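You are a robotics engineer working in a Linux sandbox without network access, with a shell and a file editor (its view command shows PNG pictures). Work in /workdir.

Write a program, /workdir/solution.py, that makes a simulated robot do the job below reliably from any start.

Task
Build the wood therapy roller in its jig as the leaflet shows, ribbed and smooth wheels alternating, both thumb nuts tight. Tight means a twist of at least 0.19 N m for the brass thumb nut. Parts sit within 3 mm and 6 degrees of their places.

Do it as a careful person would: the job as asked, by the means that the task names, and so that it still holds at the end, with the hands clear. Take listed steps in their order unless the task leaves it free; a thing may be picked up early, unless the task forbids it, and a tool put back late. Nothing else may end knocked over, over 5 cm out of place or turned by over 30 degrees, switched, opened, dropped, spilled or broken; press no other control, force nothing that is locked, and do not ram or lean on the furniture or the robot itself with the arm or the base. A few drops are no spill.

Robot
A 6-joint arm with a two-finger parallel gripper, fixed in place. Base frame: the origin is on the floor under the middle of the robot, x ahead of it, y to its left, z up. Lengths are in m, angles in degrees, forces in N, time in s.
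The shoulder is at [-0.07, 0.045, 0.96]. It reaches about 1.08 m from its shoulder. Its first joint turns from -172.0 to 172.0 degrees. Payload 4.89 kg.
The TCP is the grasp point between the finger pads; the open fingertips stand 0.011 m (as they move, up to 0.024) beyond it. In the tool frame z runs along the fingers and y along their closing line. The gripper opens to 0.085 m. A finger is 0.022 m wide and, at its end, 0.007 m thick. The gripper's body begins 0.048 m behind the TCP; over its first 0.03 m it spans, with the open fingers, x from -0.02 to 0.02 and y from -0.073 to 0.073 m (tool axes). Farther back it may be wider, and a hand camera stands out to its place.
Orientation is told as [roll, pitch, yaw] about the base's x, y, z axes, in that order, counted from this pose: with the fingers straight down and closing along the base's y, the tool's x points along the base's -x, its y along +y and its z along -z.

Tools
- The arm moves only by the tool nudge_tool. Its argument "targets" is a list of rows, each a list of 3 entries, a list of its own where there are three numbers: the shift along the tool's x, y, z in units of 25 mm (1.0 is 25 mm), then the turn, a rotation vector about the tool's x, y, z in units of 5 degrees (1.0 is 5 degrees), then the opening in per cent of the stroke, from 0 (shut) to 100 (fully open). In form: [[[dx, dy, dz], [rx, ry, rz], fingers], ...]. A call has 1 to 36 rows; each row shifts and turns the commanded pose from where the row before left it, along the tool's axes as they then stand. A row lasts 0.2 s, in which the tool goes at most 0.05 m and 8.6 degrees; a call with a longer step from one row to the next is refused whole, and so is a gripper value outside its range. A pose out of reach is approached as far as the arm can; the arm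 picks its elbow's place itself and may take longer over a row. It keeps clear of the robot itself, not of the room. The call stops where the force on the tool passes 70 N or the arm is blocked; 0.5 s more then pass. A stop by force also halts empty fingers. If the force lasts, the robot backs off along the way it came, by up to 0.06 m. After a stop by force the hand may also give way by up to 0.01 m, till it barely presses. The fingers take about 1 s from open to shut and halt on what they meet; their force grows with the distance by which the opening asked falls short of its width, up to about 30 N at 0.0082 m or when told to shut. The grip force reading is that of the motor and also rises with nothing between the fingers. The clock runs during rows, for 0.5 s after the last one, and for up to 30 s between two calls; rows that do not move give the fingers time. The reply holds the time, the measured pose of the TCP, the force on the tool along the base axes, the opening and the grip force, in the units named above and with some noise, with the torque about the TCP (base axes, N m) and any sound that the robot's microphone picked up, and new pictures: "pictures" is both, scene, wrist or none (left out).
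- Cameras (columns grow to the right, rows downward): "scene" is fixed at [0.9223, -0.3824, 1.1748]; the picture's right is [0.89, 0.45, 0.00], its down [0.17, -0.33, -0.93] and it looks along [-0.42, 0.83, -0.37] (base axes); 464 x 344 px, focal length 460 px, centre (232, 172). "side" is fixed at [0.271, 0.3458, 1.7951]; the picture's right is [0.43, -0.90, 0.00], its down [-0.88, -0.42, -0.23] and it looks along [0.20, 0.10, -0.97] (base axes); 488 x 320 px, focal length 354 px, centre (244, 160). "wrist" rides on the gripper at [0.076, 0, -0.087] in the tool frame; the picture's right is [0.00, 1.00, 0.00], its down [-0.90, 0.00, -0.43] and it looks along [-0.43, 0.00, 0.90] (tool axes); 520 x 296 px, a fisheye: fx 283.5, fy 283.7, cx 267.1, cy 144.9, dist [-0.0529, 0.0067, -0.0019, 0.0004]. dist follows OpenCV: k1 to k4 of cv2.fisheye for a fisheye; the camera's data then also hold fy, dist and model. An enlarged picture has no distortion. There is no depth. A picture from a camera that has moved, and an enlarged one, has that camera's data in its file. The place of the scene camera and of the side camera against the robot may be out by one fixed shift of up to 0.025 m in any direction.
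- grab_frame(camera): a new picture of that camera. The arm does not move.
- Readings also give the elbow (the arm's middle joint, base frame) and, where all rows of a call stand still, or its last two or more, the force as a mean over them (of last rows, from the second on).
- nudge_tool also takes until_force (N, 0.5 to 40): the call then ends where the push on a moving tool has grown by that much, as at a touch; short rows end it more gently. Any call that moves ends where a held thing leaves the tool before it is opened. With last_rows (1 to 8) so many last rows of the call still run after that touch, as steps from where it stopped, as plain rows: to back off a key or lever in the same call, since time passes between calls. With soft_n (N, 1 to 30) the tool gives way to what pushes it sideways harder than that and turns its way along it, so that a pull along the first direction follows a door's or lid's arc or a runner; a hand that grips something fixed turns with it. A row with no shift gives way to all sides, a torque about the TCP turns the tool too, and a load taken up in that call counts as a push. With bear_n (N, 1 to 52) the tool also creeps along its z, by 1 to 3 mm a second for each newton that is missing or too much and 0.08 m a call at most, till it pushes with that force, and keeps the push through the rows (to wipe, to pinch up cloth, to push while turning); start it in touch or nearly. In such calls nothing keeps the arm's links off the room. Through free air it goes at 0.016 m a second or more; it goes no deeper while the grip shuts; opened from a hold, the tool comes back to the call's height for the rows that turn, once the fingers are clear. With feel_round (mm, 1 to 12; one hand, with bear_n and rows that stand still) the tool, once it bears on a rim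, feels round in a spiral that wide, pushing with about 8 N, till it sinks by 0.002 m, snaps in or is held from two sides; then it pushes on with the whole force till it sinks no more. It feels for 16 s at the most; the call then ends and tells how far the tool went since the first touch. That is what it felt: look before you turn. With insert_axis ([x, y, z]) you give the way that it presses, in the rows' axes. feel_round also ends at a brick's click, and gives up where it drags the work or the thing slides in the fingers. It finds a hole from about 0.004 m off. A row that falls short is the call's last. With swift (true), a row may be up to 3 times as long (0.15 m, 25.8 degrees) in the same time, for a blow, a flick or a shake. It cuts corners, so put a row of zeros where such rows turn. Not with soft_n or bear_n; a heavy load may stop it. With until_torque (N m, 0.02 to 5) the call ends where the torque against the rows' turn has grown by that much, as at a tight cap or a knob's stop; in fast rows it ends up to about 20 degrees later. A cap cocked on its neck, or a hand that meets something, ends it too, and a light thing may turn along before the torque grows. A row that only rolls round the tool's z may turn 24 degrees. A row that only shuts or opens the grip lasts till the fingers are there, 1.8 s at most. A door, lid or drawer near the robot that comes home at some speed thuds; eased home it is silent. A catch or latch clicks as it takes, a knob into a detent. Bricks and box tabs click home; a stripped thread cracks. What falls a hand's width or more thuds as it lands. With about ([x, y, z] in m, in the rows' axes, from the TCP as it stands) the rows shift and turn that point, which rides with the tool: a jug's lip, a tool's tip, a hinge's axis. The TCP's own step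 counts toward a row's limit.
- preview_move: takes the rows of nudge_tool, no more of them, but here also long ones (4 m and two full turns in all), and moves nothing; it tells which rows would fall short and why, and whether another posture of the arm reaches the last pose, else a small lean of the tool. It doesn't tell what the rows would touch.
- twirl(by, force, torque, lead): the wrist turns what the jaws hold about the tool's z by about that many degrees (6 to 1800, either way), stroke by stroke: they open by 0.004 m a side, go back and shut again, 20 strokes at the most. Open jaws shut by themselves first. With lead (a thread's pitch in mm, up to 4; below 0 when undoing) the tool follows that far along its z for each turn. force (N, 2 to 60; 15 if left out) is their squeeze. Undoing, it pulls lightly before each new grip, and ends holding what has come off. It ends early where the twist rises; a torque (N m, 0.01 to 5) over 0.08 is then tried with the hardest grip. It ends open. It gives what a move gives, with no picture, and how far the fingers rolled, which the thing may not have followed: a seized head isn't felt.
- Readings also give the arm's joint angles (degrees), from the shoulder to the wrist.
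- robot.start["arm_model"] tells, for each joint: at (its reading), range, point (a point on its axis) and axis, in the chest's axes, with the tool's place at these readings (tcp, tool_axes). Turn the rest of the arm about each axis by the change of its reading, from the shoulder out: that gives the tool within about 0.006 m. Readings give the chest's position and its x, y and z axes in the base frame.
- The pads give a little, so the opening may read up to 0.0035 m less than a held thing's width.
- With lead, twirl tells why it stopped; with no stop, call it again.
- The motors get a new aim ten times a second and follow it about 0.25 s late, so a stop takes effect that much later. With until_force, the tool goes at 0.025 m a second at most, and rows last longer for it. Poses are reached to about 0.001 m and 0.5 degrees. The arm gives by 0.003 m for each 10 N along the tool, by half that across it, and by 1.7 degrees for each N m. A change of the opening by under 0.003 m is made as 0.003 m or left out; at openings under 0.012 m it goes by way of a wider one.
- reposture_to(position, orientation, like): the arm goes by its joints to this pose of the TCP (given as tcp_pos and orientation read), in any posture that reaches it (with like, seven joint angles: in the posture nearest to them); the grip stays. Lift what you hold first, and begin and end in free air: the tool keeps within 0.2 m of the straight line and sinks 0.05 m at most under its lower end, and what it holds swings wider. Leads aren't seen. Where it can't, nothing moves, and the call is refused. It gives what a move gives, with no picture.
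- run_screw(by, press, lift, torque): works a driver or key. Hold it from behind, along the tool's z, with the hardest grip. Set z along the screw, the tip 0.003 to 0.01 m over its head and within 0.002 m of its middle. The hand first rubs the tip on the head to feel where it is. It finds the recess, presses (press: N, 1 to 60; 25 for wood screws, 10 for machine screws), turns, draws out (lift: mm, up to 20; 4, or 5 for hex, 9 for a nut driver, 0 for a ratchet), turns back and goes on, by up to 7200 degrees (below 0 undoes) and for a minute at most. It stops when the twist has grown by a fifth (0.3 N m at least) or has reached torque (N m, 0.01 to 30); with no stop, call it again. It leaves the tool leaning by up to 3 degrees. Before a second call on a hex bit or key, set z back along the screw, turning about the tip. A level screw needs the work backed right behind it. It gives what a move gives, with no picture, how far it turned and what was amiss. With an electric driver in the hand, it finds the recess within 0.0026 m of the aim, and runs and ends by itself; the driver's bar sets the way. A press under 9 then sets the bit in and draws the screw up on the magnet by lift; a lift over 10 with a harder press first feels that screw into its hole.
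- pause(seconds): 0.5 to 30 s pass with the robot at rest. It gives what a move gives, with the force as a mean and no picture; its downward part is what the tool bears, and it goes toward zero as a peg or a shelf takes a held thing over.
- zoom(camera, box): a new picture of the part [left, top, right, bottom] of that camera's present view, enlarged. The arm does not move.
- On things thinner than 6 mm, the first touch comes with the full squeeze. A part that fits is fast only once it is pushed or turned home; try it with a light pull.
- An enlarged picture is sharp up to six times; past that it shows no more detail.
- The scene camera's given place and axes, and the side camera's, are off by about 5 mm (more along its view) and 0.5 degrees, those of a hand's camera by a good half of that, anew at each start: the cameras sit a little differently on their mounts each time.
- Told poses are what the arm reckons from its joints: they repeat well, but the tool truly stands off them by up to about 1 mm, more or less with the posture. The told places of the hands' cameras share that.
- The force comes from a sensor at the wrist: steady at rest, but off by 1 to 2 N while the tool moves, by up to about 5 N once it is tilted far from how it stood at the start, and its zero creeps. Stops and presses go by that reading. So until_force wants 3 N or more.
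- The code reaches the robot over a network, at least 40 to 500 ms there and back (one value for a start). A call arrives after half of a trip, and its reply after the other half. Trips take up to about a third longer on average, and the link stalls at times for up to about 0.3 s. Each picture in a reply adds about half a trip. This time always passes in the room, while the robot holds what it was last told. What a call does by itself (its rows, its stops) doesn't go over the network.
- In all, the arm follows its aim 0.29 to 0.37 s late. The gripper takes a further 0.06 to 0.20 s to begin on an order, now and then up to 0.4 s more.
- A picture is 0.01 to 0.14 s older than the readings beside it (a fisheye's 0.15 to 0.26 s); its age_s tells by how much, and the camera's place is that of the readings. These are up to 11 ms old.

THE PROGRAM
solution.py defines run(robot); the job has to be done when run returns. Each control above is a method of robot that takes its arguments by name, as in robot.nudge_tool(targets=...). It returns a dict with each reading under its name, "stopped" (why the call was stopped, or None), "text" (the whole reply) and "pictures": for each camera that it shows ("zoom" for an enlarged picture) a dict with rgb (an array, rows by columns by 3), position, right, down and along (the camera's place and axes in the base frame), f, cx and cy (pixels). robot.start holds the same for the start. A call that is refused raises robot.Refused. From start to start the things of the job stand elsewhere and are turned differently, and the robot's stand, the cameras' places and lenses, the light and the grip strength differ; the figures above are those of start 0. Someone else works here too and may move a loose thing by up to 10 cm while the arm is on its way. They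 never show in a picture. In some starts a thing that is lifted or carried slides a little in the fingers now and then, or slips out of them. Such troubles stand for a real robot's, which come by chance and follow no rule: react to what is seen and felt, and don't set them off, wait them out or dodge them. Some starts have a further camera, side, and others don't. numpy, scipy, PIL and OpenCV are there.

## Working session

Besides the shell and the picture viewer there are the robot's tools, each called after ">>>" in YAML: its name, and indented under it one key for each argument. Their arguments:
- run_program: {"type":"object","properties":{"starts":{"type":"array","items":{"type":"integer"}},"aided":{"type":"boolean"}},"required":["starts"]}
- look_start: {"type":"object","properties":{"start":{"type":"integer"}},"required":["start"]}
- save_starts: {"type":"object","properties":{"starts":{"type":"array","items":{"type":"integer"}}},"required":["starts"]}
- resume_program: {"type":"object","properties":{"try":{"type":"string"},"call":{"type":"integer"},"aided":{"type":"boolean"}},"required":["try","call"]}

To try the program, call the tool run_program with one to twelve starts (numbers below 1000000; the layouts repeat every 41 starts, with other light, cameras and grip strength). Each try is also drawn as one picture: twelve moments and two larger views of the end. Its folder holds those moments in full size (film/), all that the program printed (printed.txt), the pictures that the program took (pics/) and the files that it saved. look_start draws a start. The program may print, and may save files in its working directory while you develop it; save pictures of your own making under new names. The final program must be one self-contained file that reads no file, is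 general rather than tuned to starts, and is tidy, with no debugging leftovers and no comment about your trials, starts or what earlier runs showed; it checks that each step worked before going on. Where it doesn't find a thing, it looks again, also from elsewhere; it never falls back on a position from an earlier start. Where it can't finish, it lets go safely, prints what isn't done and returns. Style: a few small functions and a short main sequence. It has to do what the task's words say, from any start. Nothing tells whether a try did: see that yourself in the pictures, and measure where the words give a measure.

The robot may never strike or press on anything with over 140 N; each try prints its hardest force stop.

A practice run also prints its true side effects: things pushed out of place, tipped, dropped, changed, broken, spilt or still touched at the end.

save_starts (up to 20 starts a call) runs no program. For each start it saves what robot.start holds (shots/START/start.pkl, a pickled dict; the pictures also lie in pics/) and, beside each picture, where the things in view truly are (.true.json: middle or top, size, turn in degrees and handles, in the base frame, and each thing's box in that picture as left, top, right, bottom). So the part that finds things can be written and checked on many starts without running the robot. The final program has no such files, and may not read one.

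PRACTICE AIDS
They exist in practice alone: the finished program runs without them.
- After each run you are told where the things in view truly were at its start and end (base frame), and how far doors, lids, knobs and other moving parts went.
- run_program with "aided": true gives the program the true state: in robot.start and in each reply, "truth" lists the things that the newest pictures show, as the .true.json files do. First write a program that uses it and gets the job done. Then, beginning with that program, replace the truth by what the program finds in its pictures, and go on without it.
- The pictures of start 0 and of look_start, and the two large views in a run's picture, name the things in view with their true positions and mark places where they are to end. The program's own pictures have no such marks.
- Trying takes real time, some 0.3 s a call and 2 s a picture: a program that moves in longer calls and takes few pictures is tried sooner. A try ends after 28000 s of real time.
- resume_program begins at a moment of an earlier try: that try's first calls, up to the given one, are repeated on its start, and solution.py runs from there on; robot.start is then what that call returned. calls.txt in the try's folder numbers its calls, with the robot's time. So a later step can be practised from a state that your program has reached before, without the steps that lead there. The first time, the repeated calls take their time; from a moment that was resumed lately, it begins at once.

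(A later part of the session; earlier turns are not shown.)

>>> run_program:
  starts: [45,50,56,60]
  aided: true

```text
start 45: the program ran to its end; ended at 1051 s after 389 calls; force stops 0; side effects: none; picture: runs/017_start45/film.png
truly, at the start (base frame, m): roller jig middle [0.59, 0.382, 0.751], turned 22.0 degrees; roller frame middle [0.782, 0.225, 0.805], turned 38.0 degrees; side bar middle [0.822, 0.174, 0.751], turned 38.0 degrees; ribbed pale wheel middle [0.37, 0.554, 0.754], turned -45.0 degrees; smooth dark wheel middle [0.265, 0.554, 0.754], turned -45.0 degrees; ribbed pale wheel middle [0.422, 0.711, 0.754], turned -45.0 degrees; smooth dark wheel middle [0.422, 0.606, 0.754], turned -45.0 degrees; ribbed pale wheel middle [0.37, 0.449, 0.754], turned -45.0 degrees; smooth dark wheel middle [0.473, 0.644, 0.754], turned -96.0 degrees; ribbed pale wheel middle [0.317, 0.501, 0.754], turned -45.0 degrees; smooth dark wheel middle [0.37, 0.658, 0.754], turned -45.0 degrees; ribbed pale wheel middle [0.474, 0.554, 0.754], turned -45.0 degrees; smooth dark wheel middle [0.327, 0.598, 0.754], turned 143.0 degrees; ribbed pale wheel middle [0.55, 0.724, 0.75], turned 144.0 degrees; smooth dark wheel middle [0.422, 0.501, 0.754], turned -45.0 degrees; brass thumb nut middle [0.825, 0.105, 0.751], turned -52.0 degrees
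truly, at the end (base frame, m): roller jig middle [0.59, 0.382, 0.751], turned 22.0 degrees; roller frame middle [0.589, 0.381, 0.816], turned -159.0 degrees; side bar middle [0.589, 0.382, 0.857], turned 22.0 degrees; ribbed pale wheel middle [0.565, 0.371, 0.799], turned -11.0 degrees; smooth dark wheel middle [0.565, 0.371, 0.779], turned -46.0 degrees; ribbed pale wheel middle [0.517, 0.352, 0.819], turned -17.0 degrees; smooth dark wheel middle [0.565, 0.372, 0.819], turned -77.0 degrees; ribbed pale wheel middle [0.614, 0.391, 0.779], turned -111.0 degrees; smooth dark wheel middle [0.517, 0.352, 0.839], turned -107.0 degrees; ribbed pale wheel middle [0.517, 0.352, 0.779], turned -99.0 degrees; smooth dark wheel middle [0.613, 0.391, 0.839], turned -164.0 degrees; ribbed pale wheel middle [0.614, 0.391, 0.819], turned -24.0 degrees; smooth dark wheel middle [0.517, 0.352, 0.799], turned 102.0 degrees; ribbed pale wheel middle [0.565, 0.371, 0.839], turned 105.0 degrees; smooth dark wheel middle [0.613, 0.391, 0.799], turned -33.0 degrees; brass thumb nut middle [0.517, 0.353, 0.871], turned 111.0 degrees

start 50: the program ran to its end; ended at 974 s after 382 calls; force stops 0; side effects: none; picture: runs/017_start50/film.png
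truly, at the start (base frame, m): roller jig middle [0.61, 0.506, 0.751], turned 14.0 degrees; roller frame middle [0.747, 0.307, 0.805], turned 44.0 degrees; side bar middle [0.792, 0.26, 0.751], turned 44.0 degrees; ribbed pale wheel middle [0.405, 0.66, 0.754], turned -45.0 degrees; smooth dark wheel middle [0.301, 0.66, 0.754], turned -45.0 degrees; ribbed pale wheel middle [0.457, 0.817, 0.754], turned -45.0 degrees; smooth dark wheel middle [0.457, 0.712, 0.754], turned -45.0 degrees; ribbed pale wheel middle [0.405, 0.555, 0.754], turned -45.0 degrees; smooth dark wheel middle [0.562, 0.712, 0.754], turned -45.0 degrees; ribbed pale wheel middle [0.353, 0.607, 0.754], turned -45.0 degrees; smooth dark wheel middle [0.405, 0.764, 0.754], turned -45.0 degrees; ribbed pale wheel middle [0.51, 0.66, 0.754], turned -45.0 degrees; smooth dark wheel middle [0.353, 0.712, 0.754], turned -45.0 degrees; ribbed pale wheel middle [0.51, 0.764, 0.754], turned -45.0 degrees; smooth dark wheel middle [0.457, 0.607, 0.754], turned -45.0 degrees; brass thumb nut middle [0.802, 0.192, 0.751], turned -46.0 degrees
truly, at the end (base frame, m): roller jig middle [0.61, 0.506, 0.751], turned 14.0 degrees; roller frame middle [0.61, 0.506, 0.816], turned -166.0 degrees; side bar middle [0.609, 0.505, 0.857], turned 14.0 degrees; ribbed pale wheel middle [0.585, 0.499, 0.799], turned -98.0 degrees; smooth dark wheel middle [0.585, 0.499, 0.779], turned -21.0 degrees; ribbed pale wheel middle [0.585, 0.499, 0.839], turned -117.0 degrees; smooth dark wheel middle [0.585, 0.499, 0.819], turned -109.0 degrees; ribbed pale wheel middle [0.635, 0.512, 0.779], turned -95.0 degrees; smooth dark wheel middle [0.534, 0.486, 0.839], turned -36.0 degrees; ribbed pale wheel middle [0.534, 0.486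, 0.779], turned -60.0 degrees; smooth dark wheel middle [0.635, 0.511, 0.839], turned -158.0 degrees; ribbed pale wheel middle [0.635, 0.511, 0.819], turned -34.0 degrees; smooth dark wheel middle [0.534, 0.486, 0.799], turned -85.0 degrees; ribbed pale wheel middle [0.534, 0.486, 0.819], turned -107.0 degrees; smooth dark wheel middle [0.635, 0.512, 0.799], turned -159.0 degrees; brass thumb nut middle [0.685, 0.524, 0.872], turned -71.0 degrees

start 56: the program ran to its end; ended at 983 s after 581 calls; force stops 0; side effects: none; picture: runs/017_start56/film.png
truly, at the start (base frame, m): roller jig middle [0.708, 0.399, 0.751], turned 79.0 degrees; roller frame middle [0.846, 0.191, 0.805], turned 45.0 degrees; side bar middle [0.893, 0.146, 0.751], turned 45.0 degrees; ribbed pale wheel middle [0.515, 0.572, 0.754], turned -45.0 degrees; smooth dark wheel middle [0.411, 0.572, 0.754], turned -45.0 degrees; ribbed pale wheel middle [0.568, 0.729, 0.754], turned -45.0 degrees; smooth dark wheel middle [0.568, 0.624, 0.754], turned -45.0 degrees; ribbed pale wheel middle [0.515, 0.467, 0.754], turned -45.0 degrees; smooth dark wheel middle [0.672, 0.624, 0.754], turned -45.0 degrees; ribbed pale wheel middle [0.476, 0.523, 0.754], turned -112.0 degrees; smooth dark wheel middle [0.515, 0.677, 0.754], turned -45.0 degrees; ribbed pale wheel middle [0.62, 0.572, 0.754], turned -45.0 degrees; smooth dark wheel middle [0.463, 0.624, 0.754], turned -45.0 degrees; ribbed pale wheel middle [0.62, 0.677, 0.754], turned -45.0 degrees; smooth dark wheel middle [0.568, 0.52, 0.754], turned -45.0 degrees; brass thumb nut middle [0.905, 0.078, 0.751], turned -45.0 degrees
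truly, at the end (base frame, m): roller jig middle [0.708, 0.399, 0.751], turned 79.0 degrees; roller frame middle [0.708, 0.4, 0.816], turned 79.0 degrees; side bar middle [0.708, 0.401, 0.857], turned 79.0 degrees; ribbed pale wheel middle [0.712, 0.426, 0.799], turned -23.0 degrees; smooth dark wheel middle [0.713, 0.425, 0.779], turned 28.0 degrees; ribbed pale wheel middle [0.712, 0.426, 0.839], turned 41.0 degrees; smooth dark wheel middle [0.713, 0.425, 0.819], turned -20.0 degrees; ribbed pale wheel middle [0.703, 0.375, 0.779], turned 39.0 degrees; smooth dark wheel middle [0.723, 0.476, 0.839], turned 28.0 degrees; ribbed pale wheel middle [0.723, 0.477, 0.779], turned -69.0 degrees; smooth dark wheel middle [0.703, 0.374, 0.839], turned 29.0 degrees; ribbed pale wheel middle [0.703, 0.375, 0.819], turned 38.0 degrees; smooth dark wheel middle [0.723, 0.477, 0.799], turned 60.0 degrees; ribbed pale wheel middle [0.723, 0.477, 0.819], turned -22.0 degrees; smooth dark wheel middle [0.703, 0.374, 0.799], turned 34.0 degrees; brass thumb nut middle [0.785, 0.455, 0.747], turned -162.0 degrees
Stopped, because no thumb nut is to be seen. Not done: the second thumb nut.

start 60: the program ran to its end; ended at 1084 s after 396 calls; force stops 0; side effects: none; picture: runs/017_start60/film.png
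truly, at the start (base frame, m): roller jig middle [0.586, 0.445, 0.751], turned 33.0 degrees; roller frame middle [0.76, 0.27, 0.805], turned 39.0 degrees; side bar middle [0.801, 0.219, 0.751], turned 39.0 degrees; ribbed pale wheel middle [0.405, 0.648, 0.754], turned 15.0 degrees; smooth dark wheel middle [0.265, 0.624, 0.754], turned -45.0 degrees; ribbed pale wheel middle [0.432, 0.781, 0.754], turned -40.0 degrees; smooth dark wheel middle [0.57, 0.623, 0.75], turned 66.0 degrees; ribbed pale wheel middle [0.37, 0.52, 0.754], turned -45.0 degrees; smooth dark wheel middle [0.527, 0.677, 0.754], turned -45.0 degrees; ribbed pale wheel middle [0.317, 0.572, 0.754], turned -45.0 degrees; smooth dark wheel middle [0.37, 0.729, 0.754], turned -45.0 degrees; ribbed pale wheel middle [0.474, 0.624, 0.754], turned -45.0 degrees; smooth dark wheel middle [0.317, 0.677, 0.754], turned -45.0 degrees; ribbed pale wheel middle [0.474, 0.729, 0.754], turned -45.0 degrees; smooth dark wheel middle [0.422, 0.572, 0.754], turned -45.0 degrees; brass thumb nut middle [0.805, 0.151, 0.751], turned -51.0 degrees
truly, at the end (base frame, m): roller jig middle [0.586, 0.445, 0.751], turned 33.0 degrees; roller frame middle [0.587, 0.445, 0.816], turned -148.0 degrees; side bar middle [0.587, 0.446, 0.857], turned 32.0 degrees; ribbed pale wheel middle [0.565, 0.431, 0.799], turned -8.0 degrees; smooth dark wheel middle [0.565, 0.432, 0.779], turned 0.0 degrees; ribbed pale wheel middle [0.565, 0.431, 0.839], turned -47.0 degrees; smooth dark wheel middle [0.609, 0.459, 0.839], turned -33.0 degrees; ribbed pale wheel middle [0.609, 0.458, 0.779], turned -78.0 degrees; smooth dark wheel middle [0.521, 0.403, 0.839], turned -12.0 degrees; ribbed pale wheel middle [0.521, 0.404,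 0.779], turned -95.0 degrees; smooth dark wheel middle [0.565, 0.431, 0.819], turned -140.0 degrees; ribbed pale wheel middle [0.609, 0.459, 0.819], turned -19.0 degrees; smooth dark wheel middle [0.521, 0.403, 0.799], turned -167.0 degrees; ribbed pale wheel middle [0.521, 0.403, 0.819], turned -67.0 degrees; smooth dark wheel middle [0.609, 0.458, 0.799], turned -12.0 degrees; brass thumb nut middle [0.653, 0.486, 0.872], turned -53.0 degrees
```

```bash
cd /workdir && ls && cat build.sh && wc -l src/* && cat src/a_head* src/b_models*
```

```text
__pycache__
build.sh
dev.py
devhook.py
ed.py
explib.py
fit.py
lg.sh
m1.py
mont.py
pics
rep.py
runs
shots
slide.py
solution.py
src
start0
t1.py
t10.py
t11.py
t12.py
t13.py
t14.py
t15.py
t16.py
t17.py
t18.py
t19.py
t2.py
t20.py
t21.py
t22.py
t23.py
t24.py
t3.py
t4.py
t5.py
t6.py
t7.py
t8.py
t9.py
tmp
vis.py
x1.py
x2.py
x3.py
x4.py
#!/bin/bash
cd /workdir
if [ "$1" = final ]; then cat src/[a-z]_*.py > solution.py; else cat src/[a-z]_*.py $1 devhook.py > solution.py; fi
python -m py_compile solution.py && wc -l solution.py
   77 src/a_head.py
  104 src/b_models.py
  232 src/c_vision.py
  131 src/d_arm.py
  452 src/e_job.py
  996 total
"""Builds the wood therapy roller in its jig: frame, four layers of wheels, side bar, thumb nuts.

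Every part is found with the wrist camera by matching its edges to a model of its shape. The
camera's mounting is calibrated on the jig, and each carried part is measured again in the
fingers just before it goes into its place.
"""
from contextlib import suppress
from dataclasses import dataclass

import cv2
import numpy as np
from numpy.linalg import inv, norm
from scipy.ndimage import maximum_filter
from scipy.optimize import least_squares
from scipy.spatial.transform import Rotation, Slerp

# The bench and the parts, in metres. A part's origin is the middle of its underside.
BENCH, TRAY, TRAY_RIM = 0.740, 0.744, 0.752
JIG_FLOOR, JIG_RIM = 0.015, 0.023
BAR_LENGTH, BAR_WIDTH, BAR_HEIGHT = 0.200, 0.034, 0.014
ROD_X = (-0.078, -0.026, 0.026, 0.078)          # the first rod carries the handle
ROD_TOP = (0.121, 0.108, 0.108, 0.121)
HANDLE_TOP = 0.0945
WHEEL_RADIUS, WHEEL_HEIGHT = 0.022, 0.020
NUT_RADIUS, NUT_HEIGHT = 0.013, 0.015

UP = np.array([0.0, 0.0, 1.0])


class Failed(Exception):
    """A step went wrong, and is worth another try."""


class Hopeless(Exception):
    """The job cannot be finished."""


# ---------------------------------------------------------------- geometry

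def heading(yaw):
    return np.array([np.cos(np.radians(yaw)), np.sin(np.radians(yaw)), 0.0])


def nearest(angle, to, period=360):
    return (angle - to + period / 2) % period - period / 2 + to


def placed(position, yaw=0.0):
    """The 4 x 4 pose of an upright part."""
    pose = np.eye(4)
    pose[:3, :3] = Rotation.from_euler("z", yaw, degrees=True).as_matrix()
    pose[:3, 3] = position
    return pose


def changed(pose, step):
    """The pose shifted by step[:3] and turned by step[3:] (radians), in its own axes."""
    delta = np.eye(4)
    delta[:3, :3] = Rotation.from_rotvec(step[3:6]).as_matrix()
    delta[:3, 3] = step[:3]
    return pose @ delta


def raised(pose, height):
    return placed(height * UP) @ pose


def carry(pose, points):
    return np.asarray(points) @ pose[:3, :3].T + pose[:3, 3]


def yaw_of(pose):
    return np.degrees(np.arctan2(pose[1, 0], pose[0, 0]))


def tilt_of(pose):
    return np.degrees(np.arccos(np.clip(pose[2, 2], -1, 1)))


# ---------------------------------------------------------------- shapes
# A shape gives, for an eye in the part's axes, rows of: a point of an edge, the edge's direction
# (the part lies to its left), and how the log colour inside exceeds that outside (zero: any way).

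BRIGHT, WOOD, ANY = np.full(3, 0.58), np.array([1.4, 0.0, -1.4]), np.zeros(3)


def edge(points, direction, look):
    return np.hstack(np.broadcast_arrays(points, direction, look))


def circle(x, z, radius, look, count=32):
    outward = np.array([heading(a) for a in np.arange(count) * 360 / count])
    return edge([x, 0, z] + radius * outward, np.cross(UP, outward), look)


def outline(length, width, top, look, eye=None, rounding=0.0):
    """A box's upper edges; seen from an eye, the foot of each side that faces it instead."""
    rows = []
    for side in range(4):
        outward, along = heading(90 * side), heading(90 * side + 90)
        depth, span = (length, width) if side % 2 == 0 else (width, length)
        middle = outward * depth / 2 + top * UP
        if eye is not None:
            ahead, height = (eye - middle) @ outward, eye[2] - top
            normal = (outward * height - UP * ahead) / np.hypot(ahead, height)
            middle[2] = rounding if ahead > 0 else top - rounding
            middle += rounding * (normal - outward)
        steps = np.linspace(-1, 1, int(span / 0.006) + 4)[:, None] * (span / 2 - 0.003 - 2 * rounding)
        rows.append(edge(middle + steps * along, along, look))
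    return np.vstack(rows)


def flanks(x, bottom, top, radius, look, eye):
    """The two sides of an upright rod."""
    across = np.cross(UP, eye - [x, 0, 0])
    across /= max(norm(across), 1e-9)
    axis = [x, 0, 0] + np.linspace(bottom, top, 4 + int((top - bottom) / 0.007))[:, None] * UP
    return np.vstack([edge(axis + side * radius * across, side * UP, look) for side in (1, -1)])


def jig_shape(eye=None):
    return np.vstack([outline(0.236, 0.068, JIG_RIM, BRIGHT), outline(0.202, 0.036, JIG_RIM, -BRIGHT)])


def holes_shape(eye=None):
    return np.vstack([circle(x, BAR_HEIGHT, 0.0046, -BRIGHT, 24) for x in ROD_X])


def bar_shape(eye=None):
    return np.vstack([outline(BAR_LENGTH, BAR_WIDTH, BAR_HEIGHT, ANY, eye), holes_shape()])


def wooden_base_shape(eye=None):
    return outline(BAR_LENGTH, BAR_WIDTH, BAR_HEIGHT, WOOD, eye, 0.0025)


def base_shape(eye=None):
    return outline(BAR_LENGTH, BAR_WIDTH, BAR_HEIGHT, ANY, eye, 0.0025)


def stud_shape(eye, x=0.0):
    return np.vstack([circle(x, ROD_TOP[0], 0.0021, ANY, 12), flanks(x, 0.110, 0.120, 0.0029, ANY, eye)])


def tips_shape(eye):
    return np.vstack([*(stud_shape(eye, x) for x in ROD_X[::3]), *(circle(x, ROD_TOP[1], 0.0028, ANY, 12) for x in ROD_X[1:3])])


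def uprights_shape(eye):
    rods = [flanks(x, 0.022, 0.104, 0.004, ANY, eye) for x in ROD_X[1:]]
    handle = [flanks(ROD_X[0], 0.035, 0.076, 0.014, ANY, eye), circle(ROD_X[0], HANDLE_TOP, 0.0066, ANY, 16)]
    return np.vstack([tips_shape(eye), *rods, *handle])


def frame_shape(eye):
    return np.vstack([base_shape(eye), uprights_shape(eye)])


def bore_shape(eye=None):
    return circle(0, WHEEL_HEIGHT, 0.0045, -BRIGHT, 48)


def smooth_shape(eye=None):
    """The silhouette of a wheel with a rounded rim; without an eye, its widest circle."""
    rows = circle(0, WHEEL_HEIGHT / 2, 0.0215, -BRIGHT, 48)
    if eye is not None:
        outward, rim = np.cross(rows[:, 3:6], UP), np.array([0.005, 0.005, 0.010])
        cores = rows[:, :3] - rim * outward
        normals = np.cross(rows[:, 3:6], eye - cores) * rim
        rows[:, :3] = cores + rim * normals / norm(normals, axis=1, keepdims=True)
        rows[:, 3:6] = np.roll(rows[:, :3], -1, 0) - np.roll(rows[:, :3], 1, 0)
    return rows


def wheel_shape(eye=None):
    rims = [circle(0, WHEEL_HEIGHT, radius, ANY, 16) for radius in (0.019, 0.0205, 0.022)]
    return np.vstack([bore_shape(), *rims])


def nut_shape(eye=None):
    return np.vstack([circle(0, NUT_HEIGHT, 0.00325, ANY), circle(0, NUT_HEIGHT, 0.0119, ANY, 48)])
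```

```bash
cd /workdir && cat src/c_vision*
```

```text
# ---------------------------------------------------------------- seeing

def sample(image, pixels):
    flat = pixels.reshape(pixels.shape[0], -1, 2).astype(np.float32)
    return cv2.remap(image, flat[..., 0], flat[..., 1], cv2.INTER_LINEAR).reshape(*pixels.shape[:-1], -1)


def camera_pose(picture):
    pose = np.eye(4)
    pose[:3] = np.column_stack([picture[key] for key in ("right", "down", "along", "position")])
    return pose


def project(lens, camera, points):
    x, y, z = np.moveaxis((points - camera[:3, 3]) @ camera[:3, :3], -1, 0)
    scale = 1 / np.maximum(z, 1e-3)
    if "dist" in lens:
        radius = np.maximum(np.hypot(x, y), 1e-9)
        angle = np.arctan2(radius, z)
        scale = angle * np.polyval([*lens["dist"][::-1], 1], angle ** 2) / radius
    return np.stack([lens["f"] * x * scale + lens["cx"] - 0.5,
                     lens.get("fy", lens["f"]) * y * scale + lens["cy"] - 0.5], -1)


class Shot:
    """A wrist picture, with the camera's corrected pose and a mask of what the fingers leave free."""

    def __init__(self, picture, mounting, tool, width):
        self.lens, self.tool = picture, tool
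        self.mount(mounting)
        self.colour = cv2.GaussianBlur(np.log(picture["rgb"].astype(np.float32) + 12), (0, 0), 0.9)
        self.free = np.zeros(self.colour.shape[:2], np.float32)
        self.free[3:-3, 3:-3] = 1
        gap, tip = width / 2 - 0.001, finger_length(width)
        for side in (1, -1):
            for half, thick, back, front in ((0.013, 0.011, -0.02, tip + 0.001), (0.017, 0.034, -0.05, tip - 0.034)):
                corners = [[x, side * y, z] for x in (-half, half) for y in (gap, gap + thick) for z in (back, front)]
                hull = cv2.convexHull(np.round(self.project(carry(tool, corners))).astype(np.int32))
                cv2.fillConvexPoly(self.free, hull, 0)

    def mount(self, mounting):
        self.pose = changed(camera_pose(self.lens), mounting)

    def project(self, points):
        return project(self.lens, self.pose, points)

    def colour_at(self, points):
        return sample(self.colour, self.project(points))

    def sees(self, points):
        return sample(self.free, self.project(points))[..., 0] > 0.99


def finger_length(width):
    """How far the fingertips stand beyond the TCP at this opening."""
    return np.sqrt(0.057 ** 2 - (width / 2 - 0.005) ** 2) - 0.0328


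def grid(centre, half, step, z):
    offsets = np.arange(-round(half / step), round(half / step) + 1) * step
    x, y = np.meshgrid(centre[0] + offsets, centre[1] + offsets)
    return np.stack([x, y, np.full_like(x, z)], -1)


def slopes(shot, points, step):
    """The colour's slopes along x and y over a level grid of points, zero where it is hidden."""
    pixels = shot.project(points)
    middle = len(points) // 2
    spacing = norm(pixels[middle, middle + 1] - pixels[middle, middle])
    source = cv2.GaussianBlur(shot.colour, (0, 0), spacing / 2) if spacing > 1.5 else shot.colour
    flat = sample(source, pixels)
    free = cv2.erode((sample(shot.free, pixels)[..., 0] > 0.99).astype(np.float32), np.ones((3, 3)))
    return [cv2.Sobel(flat, -1, *axis) * free[..., None] / 4 for axis in ((1, 0), (0, 1))], free


def scan(shots, shape, floor, centre, half, step, yaws=(0,), count=1, apart=0.03):
    """The best places (score, pose) of a flat shape on a part that stands at the height floor."""
    rows = shape()
    look = rows[np.abs(rows[:, 6]).argmax(), 6:]
    sign = np.sign(rows[:, 6:] @ look)
    points = grid(centre, half, step, floor + rows[0, 2])
    fields, seen = 0, 0
    for shot in shots:
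        (gx, gy), free = slopes(shot, points, step)
        power = (gx ** 2 + gy ** 2).sum(2) + 0.15 ** 2
        size = np.sqrt((gx @ look) ** 2 + (gy @ look) ** 2 + 0.12 ** 2)
        fields = fields + np.array([(gx ** 2 - gy ** 2).sum(2) / power, 2 * (gx * gy).sum(2) / power,
                                    gx @ look / size, gy @ look / size], np.float32)
        seen = seen + free
    fields /= np.maximum(seen, 1)
    span = int(norm(rows[:, :2], axis=1).max() / step) + 2
    best, turn = np.full(points.shape[:2], -1.0), np.zeros(points.shape[:2])
    for yaw in yaws:
        cells = np.round(carry(placed([0, 0, 0], yaw), rows[:, :3]) / step).astype(int) + span
        inward = np.arctan2(rows[:, 4], rows[:, 3]) + np.radians(yaw + 90)
        weights = [(sign == 0) * np.cos(2 * inward), (sign == 0) * np.sin(2 * inward),
                   sign * np.cos(inward), sign * np.sin(inward)]
        score = 0
        for field, weight in zip(fields, weights):
            if weight.any():
                kernel = np.zeros((2 * span + 1,) * 2, np.float32)
                np.add.at(kernel, (cells[:, 1], cells[:, 0]), weight / len(rows))
                score = score + cv2.filter2D(field, -1, kernel, borderType=cv2.BORDER_CONSTANT)
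        turn[score > best] = yaw
        best = np.maximum(best, score)
    peaks = np.argwhere((best == maximum_filter(best, int(apart / step) * 2 + 1)) & (best > 0.05))
    peaks = sorted(map(tuple, peaks), key=lambda cell: -best[cell])[:count]
    return [(best[cell], placed([*points[cell][:2], floor], turn[cell])) for cell in peaks]


def find_edges(shot, shape, pose, reach):
    """Looks across the shape's edges in the picture, as far as reach (m).

    Gives the model points that found an edge, those edges' pixels and normals, the size of a pixel
    at each, and how many points were in view.
    """
    rows = shape(carry(inv(pose), shot.pose[:3, 3]))
    rows = rows[shot.sees(carry(pose, rows[:, :3]))]
    if not len(rows):
        return np.zeros((0, 3)), np.zeros((0, 2)), np.zeros((0, 2)), np.zeros(0), 0
    points = carry(pose, rows[:, :3])
    pixels = shot.project(points)
    along = shot.project(carry(pose, rows[:, :3] + 1e-4 * rows[:, 3:6])) - pixels
    normals = along[:, ::-1] * [-1, 1] / norm(along, axis=1, keepdims=True)
    size = norm(points - shot.pose[:3, 3], axis=1) / shot.lens["f"]
    limit = max(reach / np.median(size), 1.5)
    offsets = np.arange(-np.ceil(limit) - 1.5, np.ceil(limit) + 1.6, 0.5)
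    profile = sample(shot.colour, pixels[:, None] + offsets[:, None] * normals[:, None])
    fall, offsets = profile[:, :-4] - profile[:, 4:], offsets[2:-2]
    strength = np.where(rows[:, 6:7] != 0, np.einsum("nkc,nc->nk", fall, rows[:, 6:]), norm(fall, axis=2))
    before, here, after = strength[:, :-2], strength[:, 1:-1], strength[:, 2:]
    merit = np.sqrt(np.maximum(here, 0)) * np.exp(-0.5 * (offsets[1:-1] / limit) ** 2)
    merit *= (here >= before) & (here >= after) & (here > 0.07)
    cell = np.arange(len(rows)), merit.argmax(1)
    bend = np.minimum(before[cell] - 2 * here[cell] + after[cell], -1e-6)
    offset = offsets[1:-1][cell[1]] + 0.25 * (before[cell] - after[cell]) / bend
    hit = merit[cell] > 0
    return rows[hit, :3], (pixels + offset[:, None] * normals)[hit], normals[hit], size[hit], len(rows)


def misfit(shot, pose, edges):
    points, pixels, normals, size, _ = edges
    return ((shot.project(carry(pose, points)) - pixels) * normals).sum(1) * size


def fit(shots, shape, pose, spread, reach=0.003, mounting=None):
    """Refines a pose on the shape's edges; gives the pose and the share of its edges that are there.

    spread tells how far the pose may be off: x, y, z in mm, then three turns in degrees. With
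    mounting, that array is refined as well, in place.
    """
    spread = np.array([*spread, *([4, 4, 5, 0.4, 0.4, 0.4] if mounting is not None else [])], float)
    spread *= np.resize([1e-3] * 3 + [np.pi / 180] * 3, len(spread))

    def guess(x):
        if mounting is not None:
            mounting[:] = (x * spread)[6:]
            for shot in shots:
                shot.mount(mounting)
        return changed(pose, x * spread)

    x = np.zeros(len(spread))
    for reach in np.geomspace(reach, 0.0006, 4):
        found = [find_edges(shot, shape, guess(x), reach) for shot in shots]
        scales = [np.maximum(reach / 4, edges[3] / 2) for edges in found]

        def errors(x):
            now = guess(x)
            gaps = np.concatenate([misfit(s, now, e) / scale for s, e, scale in zip(shots, found, scales)])
            return np.concatenate([np.sign(gaps) * np.sqrt(np.log1p(gaps ** 2)), x])

        x = least_squares(errors, x, max_nfev=12).x
    best = guess(x)
    close = sum((np.abs(misfit(s, best, e)) < np.maximum(0.0004, 0.7 * e[3])).sum() for s, e in zip(shots, found))
    return best, close / max(sum(edges[4] for edges in found), len(shape(np.ones(3))) * 0.4)


def best_fit(shots, shape, guesses, spread, reach):
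    return max((fit(shots, shape, guess, spread, reach) for guess in guesses), key=lambda found: found[1])


def ring(part, height, radius, count=32):
    return carry(part, circle(0, height, radius, ANY, count)[:, :3])


def colours(shots, points):
    """The log colours at these points, from each shot that shows nearly all of them."""
    return [shot.colour_at(points) for shot in shots if shot.sees(points).mean() > 0.8]


def paleness(shots, wheel):
    rings = colours(shots, ring(wheel, 0.019, 0.012))
    return np.median(rings) if rings else 0.0


def warmth(colour):
    """How far red outweighs blue: much on wood, hardly on the trays and on the jig's rim."""
    return colour[..., 0] - colour[..., 2]


def ribbing(shots, wheel):
    """How strongly the colour round a wheel's rim swings with its sixteen ribs."""
    rims = np.array([ring(wheel, 0.016, radius, 96) for radius in (0.018, 0.0205)])
    swings = [norm(np.fft.rfft(seen, axis=1)[:, 16], axis=1).max() / 48 for seen in colours(shots, rims)]
    return max(swings, default=0.0)


def clutter(shots, part, width, yaws):
    """For each yaw of the hand, how much there is to see where its fingers would come down."""
    step, totals = 0.001, np.zeros(len(yaws))
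    points = grid(part[:2, 3], width / 2 + 0.03, step, TRAY_RIM)
    offsets = points - part[:3, 3]
    for shot in shots:
        (gx, gy), free = slopes(shot, points, step)
        edges = np.clip(np.sqrt(gx ** 2 + gy ** 2).max(2) - 0.06, 0, 0.2)
        for k, yaw in enumerate(yaws):
            along, across = np.abs(offsets @ heading(yaw)), np.abs(offsets @ heading(yaw + 90)) - width / 2
            totals[k] += edges[(along < 0.016) & (across > 0.005) & (across < 0.021)].sum()
    return totals / len(shots)


def off_ground(shots, part, yaws, span, height, wooden):
    """For each yaw of the hand, how much of the room on its fingers' sides is not seen to be over the
    ground that the part lies on, be that the tray or the bench. span is counted from the part's middle."""
    patch = [[x, y, 0] for x in np.linspace(-0.013, 0.013, 9) for y in np.linspace(*span, 9)]
    points = np.array([[carry(placed([*part[:2, 3], height], yaw + side), patch) for side in (0, 180)] for yaw in yaws])
    on_bench = part[2, 3] < (BENCH + TRAY) / 2
    seen = np.array([shot.sees(points) for shot in shots])
    alike = np.array([(warmth(shot.colour_at(points)) > wooden) == on_bench for shot in shots])
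    return ((seen.any(0) & ~(seen & alike).any(0)).mean(2) ** 2).sum(1)
```

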